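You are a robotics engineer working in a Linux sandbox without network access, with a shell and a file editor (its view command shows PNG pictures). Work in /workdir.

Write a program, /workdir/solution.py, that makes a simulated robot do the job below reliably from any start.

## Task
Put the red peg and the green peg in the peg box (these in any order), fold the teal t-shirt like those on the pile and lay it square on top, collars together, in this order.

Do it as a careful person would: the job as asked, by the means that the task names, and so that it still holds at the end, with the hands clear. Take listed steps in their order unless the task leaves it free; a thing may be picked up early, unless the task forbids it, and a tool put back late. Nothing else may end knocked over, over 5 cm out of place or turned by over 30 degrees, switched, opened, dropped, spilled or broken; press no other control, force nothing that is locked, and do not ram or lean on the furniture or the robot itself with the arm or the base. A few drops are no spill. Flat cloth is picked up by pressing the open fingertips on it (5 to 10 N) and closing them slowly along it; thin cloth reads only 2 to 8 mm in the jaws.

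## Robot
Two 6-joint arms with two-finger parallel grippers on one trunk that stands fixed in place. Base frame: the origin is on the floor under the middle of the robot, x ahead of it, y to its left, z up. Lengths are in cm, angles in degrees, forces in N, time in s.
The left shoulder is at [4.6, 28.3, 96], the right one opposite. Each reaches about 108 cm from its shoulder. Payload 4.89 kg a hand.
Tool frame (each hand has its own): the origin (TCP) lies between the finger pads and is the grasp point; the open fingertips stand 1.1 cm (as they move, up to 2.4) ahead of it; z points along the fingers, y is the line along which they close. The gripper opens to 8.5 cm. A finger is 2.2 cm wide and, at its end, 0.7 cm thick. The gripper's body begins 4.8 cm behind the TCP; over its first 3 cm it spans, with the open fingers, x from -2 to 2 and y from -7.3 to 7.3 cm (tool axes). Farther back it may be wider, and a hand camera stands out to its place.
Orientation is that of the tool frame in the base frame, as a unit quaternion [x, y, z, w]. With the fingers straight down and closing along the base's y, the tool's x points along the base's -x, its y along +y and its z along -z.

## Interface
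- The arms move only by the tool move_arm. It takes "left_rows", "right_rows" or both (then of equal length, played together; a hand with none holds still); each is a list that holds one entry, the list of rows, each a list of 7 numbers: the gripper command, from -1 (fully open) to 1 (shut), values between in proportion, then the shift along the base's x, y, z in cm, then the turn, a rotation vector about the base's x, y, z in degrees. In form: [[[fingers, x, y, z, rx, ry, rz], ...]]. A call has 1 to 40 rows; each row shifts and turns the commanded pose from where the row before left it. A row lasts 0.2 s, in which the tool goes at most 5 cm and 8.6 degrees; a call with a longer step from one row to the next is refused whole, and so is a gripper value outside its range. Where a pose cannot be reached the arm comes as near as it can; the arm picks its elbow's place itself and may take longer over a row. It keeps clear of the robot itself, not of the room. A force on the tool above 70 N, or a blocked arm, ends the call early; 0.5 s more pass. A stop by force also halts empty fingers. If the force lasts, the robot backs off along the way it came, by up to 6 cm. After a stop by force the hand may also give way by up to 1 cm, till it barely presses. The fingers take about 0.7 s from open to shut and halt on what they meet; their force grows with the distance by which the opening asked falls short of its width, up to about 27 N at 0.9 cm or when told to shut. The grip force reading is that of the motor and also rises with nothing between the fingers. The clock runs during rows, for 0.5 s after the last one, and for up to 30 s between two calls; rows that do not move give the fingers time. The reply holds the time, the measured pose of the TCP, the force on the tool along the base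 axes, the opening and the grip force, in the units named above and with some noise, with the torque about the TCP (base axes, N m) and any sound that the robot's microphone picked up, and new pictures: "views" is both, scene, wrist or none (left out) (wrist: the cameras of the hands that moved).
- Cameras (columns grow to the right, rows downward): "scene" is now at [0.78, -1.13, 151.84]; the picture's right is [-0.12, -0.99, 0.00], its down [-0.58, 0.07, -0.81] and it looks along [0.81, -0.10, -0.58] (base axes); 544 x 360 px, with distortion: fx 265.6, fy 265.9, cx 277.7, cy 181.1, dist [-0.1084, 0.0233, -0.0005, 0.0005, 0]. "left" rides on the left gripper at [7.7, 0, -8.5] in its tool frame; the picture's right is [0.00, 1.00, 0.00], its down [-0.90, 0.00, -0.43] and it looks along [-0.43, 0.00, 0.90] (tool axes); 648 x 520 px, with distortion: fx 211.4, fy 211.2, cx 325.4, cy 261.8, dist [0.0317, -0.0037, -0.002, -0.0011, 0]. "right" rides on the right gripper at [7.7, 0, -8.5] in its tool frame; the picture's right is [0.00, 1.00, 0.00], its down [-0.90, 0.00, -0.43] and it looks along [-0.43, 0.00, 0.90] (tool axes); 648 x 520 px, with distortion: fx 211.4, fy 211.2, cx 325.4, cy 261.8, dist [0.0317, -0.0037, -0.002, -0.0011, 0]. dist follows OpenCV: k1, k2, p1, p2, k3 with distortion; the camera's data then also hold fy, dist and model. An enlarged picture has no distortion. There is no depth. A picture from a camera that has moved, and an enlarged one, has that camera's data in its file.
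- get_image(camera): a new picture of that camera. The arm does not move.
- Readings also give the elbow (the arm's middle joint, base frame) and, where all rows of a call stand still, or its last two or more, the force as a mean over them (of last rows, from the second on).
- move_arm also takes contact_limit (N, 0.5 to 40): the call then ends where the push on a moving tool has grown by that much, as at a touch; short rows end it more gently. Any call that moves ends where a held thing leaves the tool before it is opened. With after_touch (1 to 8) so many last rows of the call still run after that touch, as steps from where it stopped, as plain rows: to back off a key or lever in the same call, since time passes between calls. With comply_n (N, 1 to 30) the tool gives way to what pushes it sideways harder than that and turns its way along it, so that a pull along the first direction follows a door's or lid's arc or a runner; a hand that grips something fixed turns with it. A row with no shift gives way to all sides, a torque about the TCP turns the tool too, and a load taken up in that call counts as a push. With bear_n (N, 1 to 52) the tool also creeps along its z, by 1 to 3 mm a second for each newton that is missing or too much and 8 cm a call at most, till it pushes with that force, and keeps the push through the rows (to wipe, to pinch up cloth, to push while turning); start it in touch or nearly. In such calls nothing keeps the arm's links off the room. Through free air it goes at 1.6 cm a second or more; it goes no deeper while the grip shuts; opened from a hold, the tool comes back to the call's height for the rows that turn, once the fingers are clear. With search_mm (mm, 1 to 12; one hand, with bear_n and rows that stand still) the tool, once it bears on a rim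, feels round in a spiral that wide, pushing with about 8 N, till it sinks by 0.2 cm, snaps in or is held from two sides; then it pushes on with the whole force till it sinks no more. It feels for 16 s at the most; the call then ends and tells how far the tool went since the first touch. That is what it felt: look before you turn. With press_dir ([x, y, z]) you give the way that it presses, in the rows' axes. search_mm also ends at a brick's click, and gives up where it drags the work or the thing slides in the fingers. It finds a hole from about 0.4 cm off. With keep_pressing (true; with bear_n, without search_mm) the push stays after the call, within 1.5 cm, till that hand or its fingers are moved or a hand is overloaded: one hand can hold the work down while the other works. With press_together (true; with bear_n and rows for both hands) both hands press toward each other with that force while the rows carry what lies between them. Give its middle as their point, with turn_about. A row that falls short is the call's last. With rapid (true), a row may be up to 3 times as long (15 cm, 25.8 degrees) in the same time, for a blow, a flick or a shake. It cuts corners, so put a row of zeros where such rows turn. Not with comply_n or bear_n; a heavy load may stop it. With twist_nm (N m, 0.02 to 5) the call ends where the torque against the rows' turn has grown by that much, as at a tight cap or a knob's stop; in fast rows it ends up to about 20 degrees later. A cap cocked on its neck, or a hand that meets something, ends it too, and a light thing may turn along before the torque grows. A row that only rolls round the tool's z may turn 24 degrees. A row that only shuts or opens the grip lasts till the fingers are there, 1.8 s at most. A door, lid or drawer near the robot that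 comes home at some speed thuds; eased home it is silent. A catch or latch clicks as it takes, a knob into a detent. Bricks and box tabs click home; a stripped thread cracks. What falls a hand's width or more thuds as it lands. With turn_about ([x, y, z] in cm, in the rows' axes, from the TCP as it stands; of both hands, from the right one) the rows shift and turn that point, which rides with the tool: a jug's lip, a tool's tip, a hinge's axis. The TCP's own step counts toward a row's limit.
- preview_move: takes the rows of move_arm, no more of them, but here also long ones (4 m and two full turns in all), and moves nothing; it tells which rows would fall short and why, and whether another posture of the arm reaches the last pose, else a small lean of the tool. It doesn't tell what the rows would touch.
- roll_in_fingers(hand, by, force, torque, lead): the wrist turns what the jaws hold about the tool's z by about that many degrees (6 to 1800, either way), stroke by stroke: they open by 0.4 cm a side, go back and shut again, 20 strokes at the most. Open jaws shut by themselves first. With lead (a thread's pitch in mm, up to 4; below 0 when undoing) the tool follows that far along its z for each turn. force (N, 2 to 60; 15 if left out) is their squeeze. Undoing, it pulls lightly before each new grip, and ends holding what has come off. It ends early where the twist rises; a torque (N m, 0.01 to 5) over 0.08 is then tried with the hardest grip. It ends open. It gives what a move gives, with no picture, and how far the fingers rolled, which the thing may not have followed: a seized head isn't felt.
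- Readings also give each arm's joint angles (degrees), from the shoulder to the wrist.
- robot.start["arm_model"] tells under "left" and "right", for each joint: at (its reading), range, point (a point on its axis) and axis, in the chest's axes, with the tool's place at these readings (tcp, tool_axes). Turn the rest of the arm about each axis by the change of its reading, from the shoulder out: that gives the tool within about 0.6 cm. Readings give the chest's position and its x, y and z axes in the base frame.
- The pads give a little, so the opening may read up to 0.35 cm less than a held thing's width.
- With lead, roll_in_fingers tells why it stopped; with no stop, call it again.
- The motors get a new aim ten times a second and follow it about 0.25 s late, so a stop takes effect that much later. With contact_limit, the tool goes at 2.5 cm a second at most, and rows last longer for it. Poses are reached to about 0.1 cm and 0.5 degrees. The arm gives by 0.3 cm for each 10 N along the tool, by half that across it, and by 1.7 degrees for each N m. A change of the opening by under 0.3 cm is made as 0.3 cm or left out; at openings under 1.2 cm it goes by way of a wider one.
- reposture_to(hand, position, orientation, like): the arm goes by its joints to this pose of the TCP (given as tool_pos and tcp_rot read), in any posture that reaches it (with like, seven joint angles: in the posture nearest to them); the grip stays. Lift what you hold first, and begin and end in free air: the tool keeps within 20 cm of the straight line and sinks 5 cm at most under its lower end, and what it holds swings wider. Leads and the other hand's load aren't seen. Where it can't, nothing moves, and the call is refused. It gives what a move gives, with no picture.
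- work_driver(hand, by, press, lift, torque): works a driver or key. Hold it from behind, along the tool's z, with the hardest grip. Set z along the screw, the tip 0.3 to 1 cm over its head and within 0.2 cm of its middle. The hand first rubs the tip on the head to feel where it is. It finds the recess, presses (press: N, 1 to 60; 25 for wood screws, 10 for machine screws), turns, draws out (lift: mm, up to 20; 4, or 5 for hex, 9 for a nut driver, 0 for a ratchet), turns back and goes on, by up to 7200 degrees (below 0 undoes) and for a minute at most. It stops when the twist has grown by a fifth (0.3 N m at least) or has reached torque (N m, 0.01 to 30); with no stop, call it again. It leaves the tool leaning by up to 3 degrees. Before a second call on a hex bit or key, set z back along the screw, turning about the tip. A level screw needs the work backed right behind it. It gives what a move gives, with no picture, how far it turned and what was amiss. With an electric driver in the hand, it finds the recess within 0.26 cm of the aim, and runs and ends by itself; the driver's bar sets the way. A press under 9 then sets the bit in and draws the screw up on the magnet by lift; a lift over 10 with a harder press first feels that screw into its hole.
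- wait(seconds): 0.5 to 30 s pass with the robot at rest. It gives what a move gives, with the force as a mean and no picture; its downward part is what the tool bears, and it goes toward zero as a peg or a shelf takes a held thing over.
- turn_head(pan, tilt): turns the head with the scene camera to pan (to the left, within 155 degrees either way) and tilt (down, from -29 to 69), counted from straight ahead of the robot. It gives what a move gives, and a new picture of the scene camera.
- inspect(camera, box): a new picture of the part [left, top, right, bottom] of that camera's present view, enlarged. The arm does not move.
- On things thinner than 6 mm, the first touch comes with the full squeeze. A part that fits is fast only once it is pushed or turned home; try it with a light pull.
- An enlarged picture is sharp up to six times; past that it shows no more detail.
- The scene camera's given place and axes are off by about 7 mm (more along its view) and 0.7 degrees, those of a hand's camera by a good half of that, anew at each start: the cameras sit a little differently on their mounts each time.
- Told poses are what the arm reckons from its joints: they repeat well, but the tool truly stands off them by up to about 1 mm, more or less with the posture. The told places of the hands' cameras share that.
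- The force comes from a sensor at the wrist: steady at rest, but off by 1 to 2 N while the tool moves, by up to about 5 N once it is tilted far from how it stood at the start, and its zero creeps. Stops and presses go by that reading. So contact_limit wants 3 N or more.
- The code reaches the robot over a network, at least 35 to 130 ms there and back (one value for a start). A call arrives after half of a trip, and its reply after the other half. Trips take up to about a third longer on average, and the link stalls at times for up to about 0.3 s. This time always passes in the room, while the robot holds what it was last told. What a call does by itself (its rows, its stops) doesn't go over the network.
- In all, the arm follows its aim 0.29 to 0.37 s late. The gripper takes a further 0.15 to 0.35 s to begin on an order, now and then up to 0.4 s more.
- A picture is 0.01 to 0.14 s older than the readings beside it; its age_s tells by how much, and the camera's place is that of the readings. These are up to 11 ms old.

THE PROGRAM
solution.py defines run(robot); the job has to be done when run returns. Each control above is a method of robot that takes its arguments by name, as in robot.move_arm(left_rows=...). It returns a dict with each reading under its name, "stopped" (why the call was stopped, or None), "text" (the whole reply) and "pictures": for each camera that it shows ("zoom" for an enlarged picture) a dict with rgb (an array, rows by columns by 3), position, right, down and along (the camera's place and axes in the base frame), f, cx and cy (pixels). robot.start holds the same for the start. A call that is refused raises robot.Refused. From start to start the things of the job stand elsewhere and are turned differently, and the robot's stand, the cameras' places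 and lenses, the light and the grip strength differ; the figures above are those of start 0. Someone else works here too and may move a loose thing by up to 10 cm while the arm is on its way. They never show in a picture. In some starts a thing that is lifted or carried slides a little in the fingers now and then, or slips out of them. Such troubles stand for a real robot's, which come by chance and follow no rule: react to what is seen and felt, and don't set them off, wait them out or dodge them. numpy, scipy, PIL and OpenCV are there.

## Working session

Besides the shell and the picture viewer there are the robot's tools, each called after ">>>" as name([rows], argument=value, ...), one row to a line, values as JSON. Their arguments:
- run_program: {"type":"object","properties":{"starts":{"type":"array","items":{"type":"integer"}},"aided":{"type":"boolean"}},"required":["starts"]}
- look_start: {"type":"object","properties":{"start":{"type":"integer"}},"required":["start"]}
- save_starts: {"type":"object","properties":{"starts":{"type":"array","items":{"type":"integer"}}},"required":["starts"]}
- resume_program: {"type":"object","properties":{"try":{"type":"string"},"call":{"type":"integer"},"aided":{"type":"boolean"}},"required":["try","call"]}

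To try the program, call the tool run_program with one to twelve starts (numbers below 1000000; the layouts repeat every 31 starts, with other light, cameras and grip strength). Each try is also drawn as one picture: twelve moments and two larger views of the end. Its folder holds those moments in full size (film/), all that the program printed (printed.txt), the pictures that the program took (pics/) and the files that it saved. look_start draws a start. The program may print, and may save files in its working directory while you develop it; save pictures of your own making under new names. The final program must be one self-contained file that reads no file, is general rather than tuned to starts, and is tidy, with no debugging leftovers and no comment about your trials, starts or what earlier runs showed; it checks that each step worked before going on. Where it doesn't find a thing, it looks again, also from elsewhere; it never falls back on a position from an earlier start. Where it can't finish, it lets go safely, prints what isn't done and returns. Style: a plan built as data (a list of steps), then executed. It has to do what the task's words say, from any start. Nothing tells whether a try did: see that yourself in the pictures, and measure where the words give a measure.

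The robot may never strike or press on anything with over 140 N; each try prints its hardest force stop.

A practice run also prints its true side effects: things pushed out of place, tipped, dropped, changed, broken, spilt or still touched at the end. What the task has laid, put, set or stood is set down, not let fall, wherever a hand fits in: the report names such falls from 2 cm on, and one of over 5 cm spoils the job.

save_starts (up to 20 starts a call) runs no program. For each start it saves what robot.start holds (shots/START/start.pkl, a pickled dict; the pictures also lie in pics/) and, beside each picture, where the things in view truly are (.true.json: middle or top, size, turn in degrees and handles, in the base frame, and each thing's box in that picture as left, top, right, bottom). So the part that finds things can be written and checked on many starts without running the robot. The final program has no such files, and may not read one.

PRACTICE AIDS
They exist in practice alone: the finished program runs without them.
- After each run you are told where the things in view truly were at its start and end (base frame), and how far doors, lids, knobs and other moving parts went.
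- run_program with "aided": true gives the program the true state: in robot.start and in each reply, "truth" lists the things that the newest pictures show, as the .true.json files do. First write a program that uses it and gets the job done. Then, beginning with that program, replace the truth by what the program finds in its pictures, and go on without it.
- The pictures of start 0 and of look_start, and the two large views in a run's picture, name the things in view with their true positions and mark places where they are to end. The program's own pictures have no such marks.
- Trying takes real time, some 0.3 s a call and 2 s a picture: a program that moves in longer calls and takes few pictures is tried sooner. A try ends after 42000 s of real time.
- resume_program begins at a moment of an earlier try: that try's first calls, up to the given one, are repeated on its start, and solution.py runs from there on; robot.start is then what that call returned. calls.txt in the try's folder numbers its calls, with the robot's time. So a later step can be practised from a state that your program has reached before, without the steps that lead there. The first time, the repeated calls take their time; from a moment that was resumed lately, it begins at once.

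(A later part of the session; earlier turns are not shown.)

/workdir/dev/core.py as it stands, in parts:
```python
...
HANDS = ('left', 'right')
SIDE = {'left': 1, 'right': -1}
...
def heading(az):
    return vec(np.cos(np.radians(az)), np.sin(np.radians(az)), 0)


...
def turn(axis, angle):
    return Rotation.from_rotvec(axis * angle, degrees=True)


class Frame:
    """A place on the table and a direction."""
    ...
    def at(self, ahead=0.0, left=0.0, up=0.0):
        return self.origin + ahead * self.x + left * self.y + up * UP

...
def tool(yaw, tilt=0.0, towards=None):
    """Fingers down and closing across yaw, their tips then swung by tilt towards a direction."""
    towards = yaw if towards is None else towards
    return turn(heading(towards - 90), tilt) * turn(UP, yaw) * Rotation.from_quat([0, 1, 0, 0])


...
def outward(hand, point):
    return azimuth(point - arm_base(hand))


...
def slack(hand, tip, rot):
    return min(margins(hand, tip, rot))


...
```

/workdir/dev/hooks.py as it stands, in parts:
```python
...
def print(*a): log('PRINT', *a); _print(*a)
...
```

```bash
cd /workdir/dev; rm -f ../tmp/a.png; python3 tv2.py 013 4,0,9 'fit_shirt|measure_packet' 0,1,2,3 -4 56 -32 32 6; cat ../runs/013_start4/log.txt | sed -n '/spread/,$p' | cut -c1-230
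```

```text
STEP spread the shirt face down call 47
49 PIC 049_lay_stretched right t0.0 [[76.0,-6.1,74.6],[78.5,-1.5,74.2],[82.4,-7.2,74.1],[81.3,10.8,74.7]] [85.4,0.0,74.2] 82.1
51 take_corner.pinch n8 t72.3 r312 l[79.9,9.3,76.7] F[-0.0,0.0,3.0] o0.28  
52 spread.lay_stretched n32 t79.5 r470 l[72.5,27.7,111.6] F[0.0,-0.0,-0.0] o0.28  
53 ZOOM [[74.9,27.0,74.4],[77.6,-1.9,74.1],[76.6,-3.5,74.2],[73.6,26.2,109.0]] [77.1,21.5,82.2] 110.2
55 PIC 055_lay_stretched right t0.0 [[74.9,27.0,74.4],[77.6,-1.9,74.1],[76.6,-3.5,74.2],[73.7,26.2,108.9]] [76.9,21.8,82.1] 110.2
57 take_corner.pinch n8 t87.7 r668 r[75.4,-3.7,76.7] F[-0.0,1.0,3.0] o0.24  
58 spread.lay_stretched n18 t92.0 r826 l[59.7,18.5,113.5] F[0.0,-0.0,0.0] o0.28 r[59.9,-31.4,113.5] F[1.0,0.0,0.0] o0.20  
59 ZOOM [[57.9,9.9,75.2],[57.7,-22.8,75.1],[59.9,-30.4,111.0],[59.9,16.7,110.9]] [62.3,-6.1,98.2] 112.3
60 spread.lay_stretched n20 t96.9 r986 l[95.6,16.8,78.0] F[-0.0,0.0,0.0] o0.28 r[95.9,-26.3,78.6] F[-0.0,-1.0,1.0] o0.20  
61 ZOOM [[60.3,7.7,75.0],[62.3,-27.2,75.2],[96.0,-25.4,76.1],[95.9,14.9,75.5]] [86.6,-8.9,74.2] 77.5
62 spread.lay_stretched n3 t99.0 r1044 l[95.6,16.8,77.7] F[0.0,0.0,0.0] o4.48 r[96.0,-26.3,78.2] F[0.0,0.0,1.0] o4.52  
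63 ZOOM [[60.3,7.7,75.0],[62.3,-27.3,75.2],[94.8,-26.7,77.8],[97.3,15.4,74.7]] [86.6,-8.9,74.2] 78.4
65 PIC 065_fit_shirt right t0.0 [[60.3,7.7,75.0],[62.3,-27.3,75.2],[98.4,-29.5,76.4],[97.3,15.4,74.7]] [86.6,-8.9,74.2] 77.8
   fit (F([58.7,-6.1],-5),1.02)
   fit (F([60.4,-9.5],3),0.32)
67 pinch_edge.pinch n8 t109.1 r1225 l[60.4,5.8,76.7] F[-0.0,0.0,3.0] o0.16 r[62.1,-24.8,76.7] F[1.0,-0.0,1.0] o0.16  
68 spread.lay_by_hem n21 t114.0 r1354 l[51.7,9.3,125.5] F[0.0,0.0,-0.0] o0.16 r[51.8,-22.1,125.5] F[0.0,0.0,0.0] o0.16  
69 ZOOM [[51.7,11.1,123.7],[50.9,-23.4,123.7],[49.2,-24.5,83.9],[51.0,13.0,83.1]] [52.7,-7.0,75.3] 124.3
70 spread.lay_by_hem n23 t119.5 r1500 l[103.8,9.4,78.3] F[1.0,-0.0,-0.0] o0.16 r[103.9,-21.9,78.2] F[-3.0,1.0,-1.0] o0.16  
71 ZOOM [[104.7,11.1,76.8],[104.0,-23.3,76.3],[67.4,-19.0,75.6],[66.7,13.6,76.2]] [58.3,-6.3,74.2] 77.3
72 spread.lay_by_hem n4 t121.7 r1556 l[103.8,9.4,82.9] F[0.0,-1.0,-1.0] o2.96 r[103.9,-21.9,83.0] F[-2.0,0.0,-2.0] o2.96  
73 ZOOM [[106.3,11.0,75.2],[104.9,-23.0,75.5],[67.3,-19.0,75.6],[66.7,13.7,76.2]] [58.3,-6.3,74.2] 76.6
75 PIC 075_fit_shirt right t0.0 [[106.3,11.0,75.2],[104.9,-23.0,75.5],[67.3,-19.0,75.6],[66.7,13.7,76.2]] [58.3,-6.3,74.2] 76.6
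   fit (F([58.5,-6.4],0),0.69)
STEP fold its sides in call 75
   fold_in (1,36.00,16.62)
77 fold_in.pinch n8 t131.7 r1655 l[93.9,9.5,76.8] F[0.0,-0.0,3.0] o0.28  
78 fold_sides.fold_in n9 t134.2 r1718 l[93.8,-1.2,77.8] F[0.0,0.0,-0.0] o3.48  
79 ZOOM [[105.8,-1.7,75.5],[105.9,-22.5,75.6],[67.7,-18.8,75.6],[69.5,12.9,76.1]] [58.6,-6.0,74.2] 76.7
   fold_in (-1,36.00,16.63)
81 fold_in.pinch n8 t141.8 r1842 r[94.3,-22.2,76.8] F[-1.0,1.0,1.0] o0.20  
82 fold_sides.fold_in n9 t144.3 r1907 r[94.3,-11.3,77.6] F[-0.0,-0.0,1.0] o3.48  
83 ZOOM [[105.9,-2.3,75.5],[104.0,-18.0,75.5],[68.1,-18.1,75.8],[69.5,12.9,76.1]] [59.0,-6.4,74.3] 77.7
   fold_in (1,13,20.65)
85 fold_in.pinch n8 t156.1 r2207 l[71.6,13.5,76.9] F[0.0,-1.0,5.0] o0.60  
86 fold_sides.fold_in n13 t159.4 r2300 l[71.4,-5.3,77.3] F[-0.0,1.0,0.0] o3.52  
87 ZOOM [[105.5,-2.8,75.7],[103.9,-18.1,75.5],[68.1,-18.2,75.8],[68.9,-5.0,75.7]] [59.0,-6.4,74.2] 77.6
   fold_in (-1,13,17.85)
89 fold_in.pinch n8 t166.6 r2426 r[71.6,-23.4,76.8] F[-0.0,1.0,6.0] o0.28  
90 fold_sides.fold_in n12 t169.8 r2518 r[71.5,-10.1,77.4] F[0.0,0.0,0.0] o3.48  
91 ZOOM [[105.5,-2.8,75.7],[101.4,-21.4,75.3],[67.9,-15.7,75.2],[68.9,-5.3,75.7]] [59.0,-6.5,74.2] 77.6
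93 PIC 093_fit_shirt right t0.0 [[105.5,-2.8,75.7],[101.4,-21.4,75.3],[67.9,-15.8,75.1],[68.9,-5.3,75.7]] [59.0,-6.5,74.2] 77.6
   fit (F([58.5,-6.3],-1),0.70)
STEP fold it in half call 93
95 fold_half.pinch n8 t188.6 r2987 l[61.8,3.1,76.9] F[0.0,-0.0,3.0] o0.28 r[61.6,-15.9,76.9] F[0.0,3.0,4.0] o0.40  
96 fold_half n11 t191.5 r3075 l[53.1,3.3,94.4] F[0.0,-0.0,-0.0] o0.28 r[52.6,-15.8,94.4] F[1.0,1.0,0.0] o0.36  
97 ZOOM [[86.9,-2.6,75.7],[82.6,-21.3,75.2],[54.6,-15.5,87.2],[54.9,-5.1,86.1]] [51.5,-6.5,92.7] 94.0
98 PIC 098_fold_half left t0.0 [[86.9,-2.6,75.7],[82.6,-21.3,75.2],[54.6,-15.5,87.2],[54.9,-5.1,86.1]] [51.5,-6.5,92.7] 94.0
99 fold_half n11 t194.6 r3156 l[85.0,2.8,78.9] F[-0.0,0.0,1.0] o0.28 r[84.8,-16.4,78.9] F[0.0,2.0,1.0] o0.36  
100 ZOOM [[86.9,-2.6,75.7],[82.7,-21.3,75.3],[80.6,-15.7,75.9],[79.0,-2.0,74.7]] [84.3,-7.1,77.8] 78.9
101 fold_half n7 t196.9 r3203 l[88.6,2.7,78.4] F[-1.0,1.0,0.0] o4.00 r[88.3,-16.3,78.4] F[0.0,1.0,0.0] o3.96  
102 ZOOM [[87.3,-2.4,75.4],[82.4,-21.1,75.5],[80.2,-15.3,76.1],[79.0,-2.0,74.7]] [87.5,-7.5,77.1] 78.4
104 PIC 104_measure_packet right t0.0 [[87.4,-2.4,75.3],[82.4,-21.2,75.5],[80.2,-15.3,76.1],[79.0,-2.0,74.7]] [89.2,-7.4,74.4] 77.7
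PRINT (ignored) measure_packet the fold is not square
STEP bring the pile within reach call 104
106 PIC 106_find right t0.0 [[87.4,-2.4,75.3],[82.4,-21.2,75.5],[80.2,-15.3,76.1],[79.0,-2.0,74.7]] [89.2,-7.4,74.4] 77.7
   see pile R([78.3,-43.6],0,23.0x21.5) err [-0.4,0.1] -3 tilt 0 z 79.2
108 PIC 108_track_pile right t0.0 [[87.4,-2.4,75.3],[82.4,-21.2,75.5],[80.2,-15.3,76.1],[79.0,-2.0,74.7]] [89.2,-7.4,74.4] 77.7
   fit (F([78.2,-43.6],0),0.64)
   track R([78.2,-43.6],0,23.0x21.5) err [-0.5,0.1] -3 tilt 0 z 79.2
110 slide_pile.touch n12 t207.3 r3261 r[78.1,-43.6,81.4] F[0.0,0.0,0.0] o8.04 stopped in row 7 (right hand): the force on the tool changed by as much as was asked; the commanded  
   touch 80.16
111 fetch_pile.slide_pile n13 t210.6 r3283 r[64.1,-36.6,81.0] F[4.0,-1.0,5.0] o8.08  
113 PIC 113_track_pile right t0.0 [[87.4,-2.4,75.3],[82.4,-21.2,75.5],[80.2,-15.3,76.1],[79.0,-2.0,74.7]] [89.2,-7.4,74.4] 77.7
   fit (F([65.1,-37.5],-6),0.45)
   track R([65.1,-37.5],-6,23.0x21.5) err [-0.7,-0.0] -2 tilt 0 z 79.2
115 slide_pile.touch n13 t216.2 r3305 r[65.2,-37.5,81.4] F[-0.0,0.0,-0.0] o8.04 stopped in row 8 (right hand): the force on the tool changed by as much as was asked; the commanded  
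   touch 80.12
116 fetch_pile.slide_pile n4 t217.8 r3317 r[64.0,-36.6,81.0] F[4.0,-1.0,6.0] o8.08  
118 PIC 118_track_pile right t0.0 [[87.4,-2.4,75.3],[82.4,-21.2,75.5],[80.2,-15.3,76.1],[79.0,-2.0,74.7]] [89.2,-7.4,74.4] 77.7
   fit (F([64.1,-36.6],-2),0.42)
   track R([64.1,-36.6],-2,23.0x21.5) err [-0.7,-0.0] -3 tilt 0 z 79.2
STEP lay the shirt on the pile call 118
120 PIC 120_measure_packet right t0.0 [[87.4,-2.4,75.3],[82.4,-21.2,75.5],[80.2,-15.3,76.1],[79.0,-2.0,74.7]] [89.2,-7.4,74.4] 77.7
PRINT (ignored) measure_packet the fold is not square
122 stack.pinch n8 t227.7 r3439 l[88.8,-0.7,77.2] F[-1.0,1.0,5.0] o0.36 r[87.1,-16.7,77.2] F[-1.0,1.0,6.0] o0.32  
123 stack n10 t230.5 r3525 l[74.2,0.8,106.6] F[-0.0,-0.0,-0.0] o0.36 r[72.6,-15.4,106.6] F[1.0,2.0,-0.0] o0.32  
124 ZOOM [[88.6,-2.2,75.4],[84.3,-21.5,75.3],[77.5,-20.4,89.5],[74.3,7.7,88.2]] [74.9,-5.8,104.5] 106.3
125 stack n27 t236.7 r3739 l[72.4,-28.4,84.5] F[-1.0,1.0,0.0] o0.36 r[72.0,-44.9,84.7] F[0.0,2.0,1.0] o0.32  
126 ZOOM [[55.6,-20.9,56.4],[64.2,-20.1,74.8],[58.2,-47.4,75.0],[57.7,-25.3,75.4]] [73.5,-35.2,82.2] 84.8
127 stack n7 t239.0 r3810 l[75.8,-28.5,84.7] F[-1.0,1.0,0.0] o4.04 r[75.5,-45.0,84.7] F[1.0,0.0,0.0] o4.04  
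128 ZOOM [[55.8,-20.7,56.3],[64.1,-20.1,74.7],[57.4,-47.3,74.5],[57.6,-25.3,75.4]] [74.1,-35.5,80.4] 84.7
130 PIC 130_check_stack right t0.0 [[55.8,-20.7,56.3],[64.1,-20.1,74.7],[57.4,-47.3,74.5],[57.6,-25.3,75.4]] [74.1,-35.5,80.4] 84.7
PRINT (ignored) check_stack the shirt is not square on the pile
STEP push the pile back call 130
132 PIC 132_track_pile right t0.0 [[55.8,-20.7,56.3],[64.1,-20.1,74.7],[57.4,-47.3,74.5],[57.6,-25.3,75.4]] [74.1,-35.5,80.4] 84.7
   fit (F([64.1,-36.7],-2),0.13)
   track R([64.1,-36.7],-2,23.0x21.5) err [-0.7,-0.1] -3 tilt 0 z 79.2
134 restore_pile n17 t250.7 r3969 r[61.1,-38.2,76.4] F[-1.0,0.0,-0.0] o7.52  
136 PIC 136_track_pile right t0.0 [[57.9,-24.2,65.8],[74.0,-24.9,74.7],[69.4,-53.2,74.7],[69.0,-30.7,75.1]] [86.4,-41.4,80.4] 84.6
   fit (F([76.6,-43.2],-4),0.58)
   track R([76.6,-43.2],-4,23.0x21.5) err [-0.8,0.1] -2 tilt 0 z 79.2
138 restore_pile n8 t257.8 r4070 r[61.1,-41.4,76.5] F[-1.0,-0.0,0.0] o7.48  
140 PIC 140_track_pile right t0.0 [[58.4,-25.0,66.3],[74.4,-25.2,74.7],[71.0,-53.6,74.7],[69.5,-31.2,75.1]] [87.4,-41.0,80.4] 84.6
   fit (F([77.7,-43.3],-1),0.57)
   track R([77.7,-43.3],-1,23.0x21.5) err [-0.9,0.1] -2 tilt 0 z 79.2
STEP put the box back call 140
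STEP take the hands clear call 140
PRINT Done.
```

View /workdir/tmp/a.png

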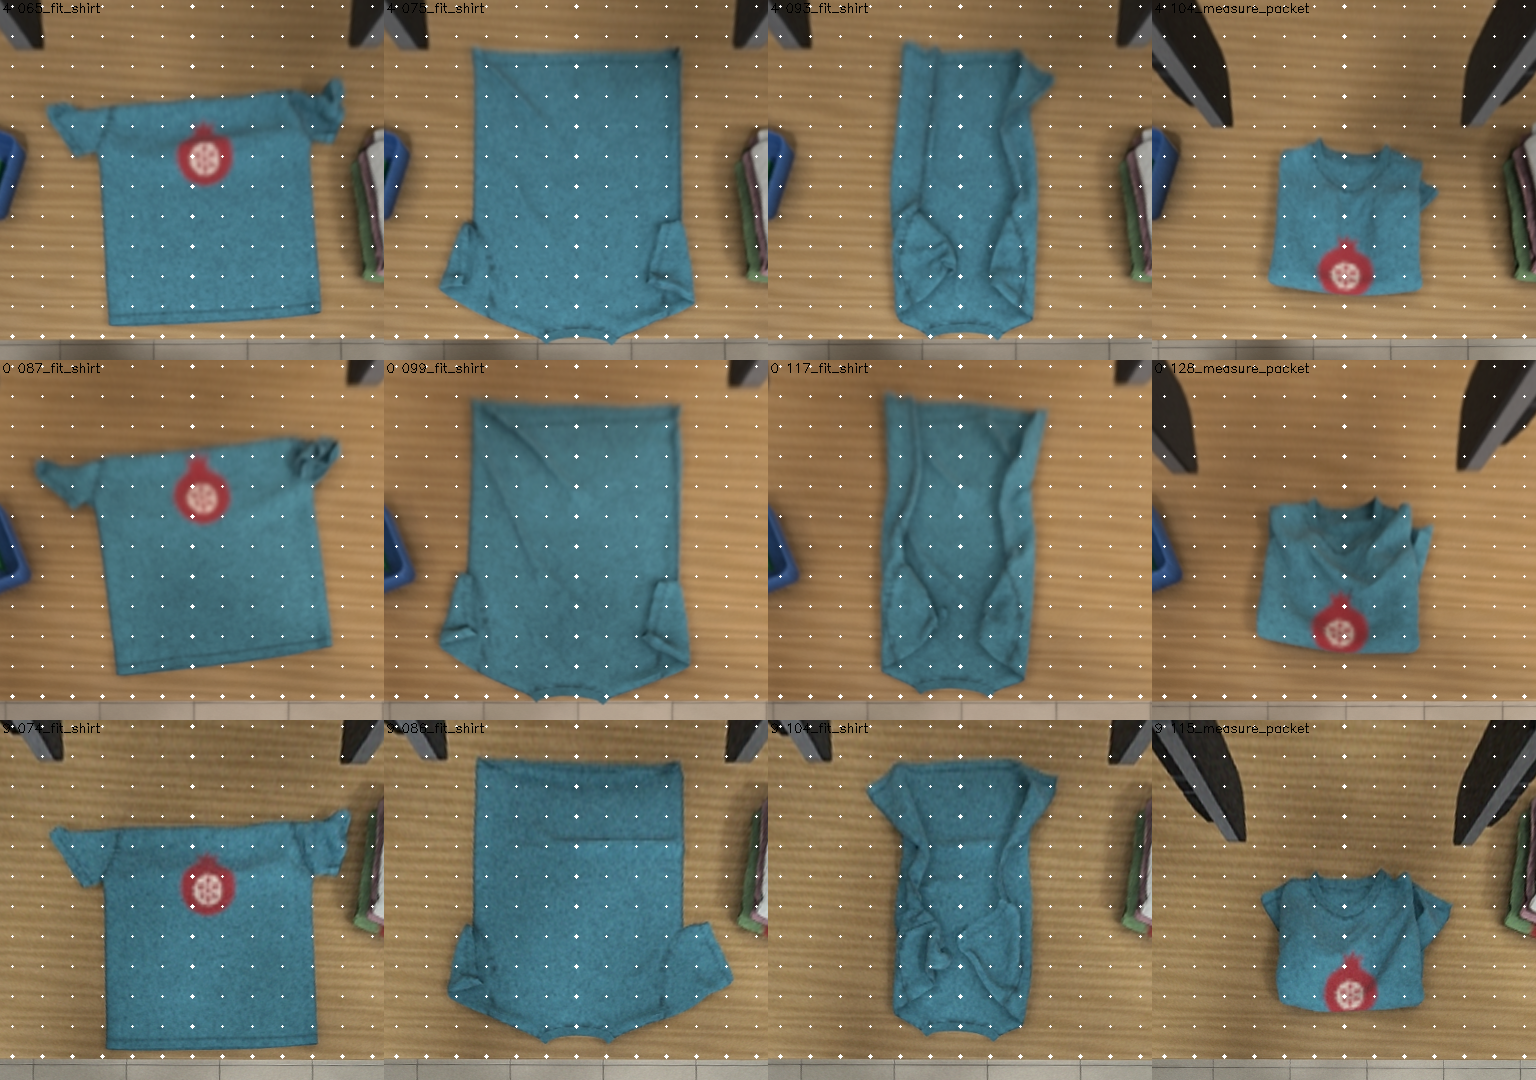

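```bash
cd /workdir/dev; grep -h "lane F" ../runs/013_*/log.txt; for s in 4 0 11 2 5 9; do grep -h "take_corner.pinch" ../runs/01[23]_start$s/log.txt | sed 's/.*\] o/o/' | tr '\n' ' '; echo " <- $s"; done
cat > t_reach.py <<'E'
from core import *
def need(h,p,rot):
    for t in range(0,75,2):
        r=turn(heading(outward(h,p)-90),t)*rot
        if slack(h,p,r)>0.8: return t
    return 99
for x0,y in ((57,-6),(57,14),(62,-20),(62,-9),(62,0),(62,12),(67,-10),(67,0),(67,6)):
    L=Frame((x0+.5,y,74),0); print(x0,y)
    for u in (40,42,44,46,48):
        print('   u',u,[[need(h,L.at(u,SIDE[h]*s,z),tool(0)) for s,z in ((15.5,2.2),(9.5,6),(4,2))] for h in HANDS])
E
python3 t_reach.py
```

```text
   lane F([68.0,2.0],0) 0.69 (24.38,22.12)
   lane F([63.4,-4.5],-0) 1.62 (24.05,21.82)
   lane F([58.3,21.1],0) 2.52 (24.51,22.32)
   lane F([57.8,-6.4],0) 5.27 (24.06,21.85)
   lane F([62.9,-2.9],-0) 2.90 (24.01,21.68)
   lane F([68.6,2.1],-0) 0.41 (24.13,21.79)
o0.24   o0.36   o0.28   o0.24    <- 4
o0.23   o0.41   o0.23   o0.32    <- 0
o0.25   o0.28   o0.20   o0.20    <- 11
o0.29   o0.23   o0.29   o0.23    <- 2
o0.31   o0.83   o0.29   o0.68    <- 5
o0.20   o0.32   o0.20   o0.24    <- 9
57 -6
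   u 40 [[14, 20, 24], [6, 10, 14]]
   u 42 [[18, 24, 30], [10, 14, 18]]
   u 44 [[22, 28, 36], [14, 18, 22]]
   u 46 [[28, 34, 44], [20, 24, 28]]
   u 48 [[34, 42, 99], [24, 28, 34]]
57 14
   u 40 [[2, 6, 8], [20, 28, 36]]
   u 42 [[8, 10, 12], [26, 34, 44]]
   u 44 [[12, 14, 16], [32, 40, 99]]
   u 46 [[16, 20, 22], [38, 48, 99]]
   u 48 [[22, 24, 26], [48, 99, 99]]
62 -20
   u 40 [[46, 99, 99], [12, 14, 16]]
   u 42 [[99, 99, 99], [18, 20, 20]]
   u 44 [[99, 99, 99], [22, 24, 26]]
   u 46 [[99, 99, 99], [28, 30, 32]]
   u 48 [[99, 99, 99], [34, 36, 40]]
62 -9
   u 40 [[28, 36, 46], [16, 20, 22]]
   u 42 [[34, 42, 99], [20, 24, 28]]
   u 44 [[42, 54, 99], [26, 30, 34]]
   u 46 [[99, 99, 99], [32, 36, 42]]
   u 48 [[99, 99, 99], [40, 44, 99]]
62 0
   u 40 [[20, 26, 32], [20, 26, 32]]
   u 42 [[26, 32, 38], [26, 32, 38]]
   u 44 [[32, 38, 48], [32, 38, 48]]
   u 46 [[40, 46, 99], [40, 46, 99]]
   u 48 [[50, 99, 99], [50, 99, 99]]
62 12
   u 40 [[14, 18, 20], [32, 40, 99]]
   u 42 [[20, 22, 26], [38, 50, 99]]
   u 44 [[24, 28, 32], [48, 99, 99]]
   u 46 [[30, 34, 38], [99, 99, 99]]
   u 48 [[38, 42, 50], [99, 99, 99]]
67 -10
   u 40 [[50, 99, 99], [28, 32, 36]]
   u 42 [[99, 99, 99], [34, 38, 46]]
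   u 44 [[99, 99, 99], [44, 48, 99]]
   u 46 [[99, 99, 99], [99, 99, 99]]
   u 48 [[99, 99, 99], [99, 99, 99]]
67 0
   u 40 [[36, 42, 99], [36, 42, 99]]
   u 42 [[44, 52, 99], [44, 52, 99]]
   u 44 [[99, 99, 99], [99, 99, 99]]
   u 46 [[99, 99, 99], [99, 99, 99]]
   u 48 [[99, 99, 99], [99, 99, 99]]
67 6
   u 40 [[30, 36, 42], [42, 54, 99]]
   u 42 [[38, 42, 58], [99, 99, 99]]
   u 44 [[48, 56, 99], [99, 99, 99]]
   u 46 [[99, 99, 99], [99, 99, 99]]
   u 48 [[99, 99, 99], [99, 99, 99]]
```

```bash
cd /workdir/dev; rm -f ../tmp/a.png; python3 tv2.py 012 4,0,11,2,5,9 'lay_stretched' 2 2 28 -22 18 7 6; cp ../tmp/a.png ../tmp/b1.png; python3 tv2.py 013 4,0,11,2,5,9 'lay_stretched' 2 2 28 -22 18 7 6; python3 -c "
import cv2,numpy as np
a=cv2.imread('../tmp/b1.png');b=cv2.imread('../tmp/a.png');cv2.imwrite('../tmp/a.png',np.vstack([a,b]))"; for r in 012 013; do for s in 4 0 11 2 5 9; do echo $r $s $(grep "PIC.*lay_stretched" ../runs/${r}_start$s/log.txt | sed -n 2p | cut -d' ' -f6-) $(grep "take_corner.pinch" ../runs/${r}_start$s/log.txt | sed -n 2p | cut -d' ' -f6-); done; done
```

```text
012 4 r[75.1,-11.2,76.9] F[0.0,2.0,6.0] o0.36
012 0 r[84.6,-2.6,77.0] F[-0.0,1.0,6.0] o0.41
012 11 r[81.0,-11.6,76.6] F[0.0,1.0,3.0] o0.28
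012 2 r[75.7,15.0,76.6] F[-1.0,0.0,4.0] o0.23
012 5 r[79.6,-8.9,77.0] F[1.0,4.0,10.0] o0.83
012 9 r[82.9,-7.7,76.7] F[-1.0,0.0,5.0] o0.32
013 4 [[74.9,27.0,74.4],[77.6,-1.9,74.1],[76.6,-3.5,74.2],[73.7,26.2,108.9]] [76.9,21.8,82.1] 110.2 r[75.4,-3.7,76.7] F[-0.0,1.0,3.0] o0.24
013 0 [[84.6,23.6,74.9],[84.0,5.2,74.2],[82.6,7.5,75.0],[83.5,35.3,108.9]] [86.7,29.4,81.5] 110.0 r[82.5,6.7,76.9] F[0.0,2.0,6.0] o0.32
013 11 [[79.2,0.8,76.8],[80.9,-8.7,74.2],[80.3,-13.3,74.6],[78.3,18.4,107.2]] [84.5,12.6,82.1] 110.3 r[78.9,-13.4,76.6] F[0.0,1.0,3.0] o0.20
013 2 [[73.8,29.7,74.8],[76.9,16.3,74.3],[72.6,12.8,74.1],[74.0,42.3,108.4]] [79.8,37.0,82.4] 109.7 r[71.5,12.5,76.7] F[-1.0,0.0,3.0] o0.23
013 5 [[80.0,23.8,77.7],[85.6,4.4,74.1],[86.8,3.8,75.7],[78.9,29.9,108.9]] [82.8,27.8,82.8] 110.2 r[83.6,2.7,77.1] F[-1.0,3.0,8.0] o0.68
013 9 [[84.9,7.1,76.7],[88.9,3.6,74.2],[81.1,-7.8,75.4],[84.5,24.6,108.0]] [88.8,16.7,82.1] 109.3 r[80.5,-7.1,76.7] F[-1.0,1.0,3.0] o0.24
```

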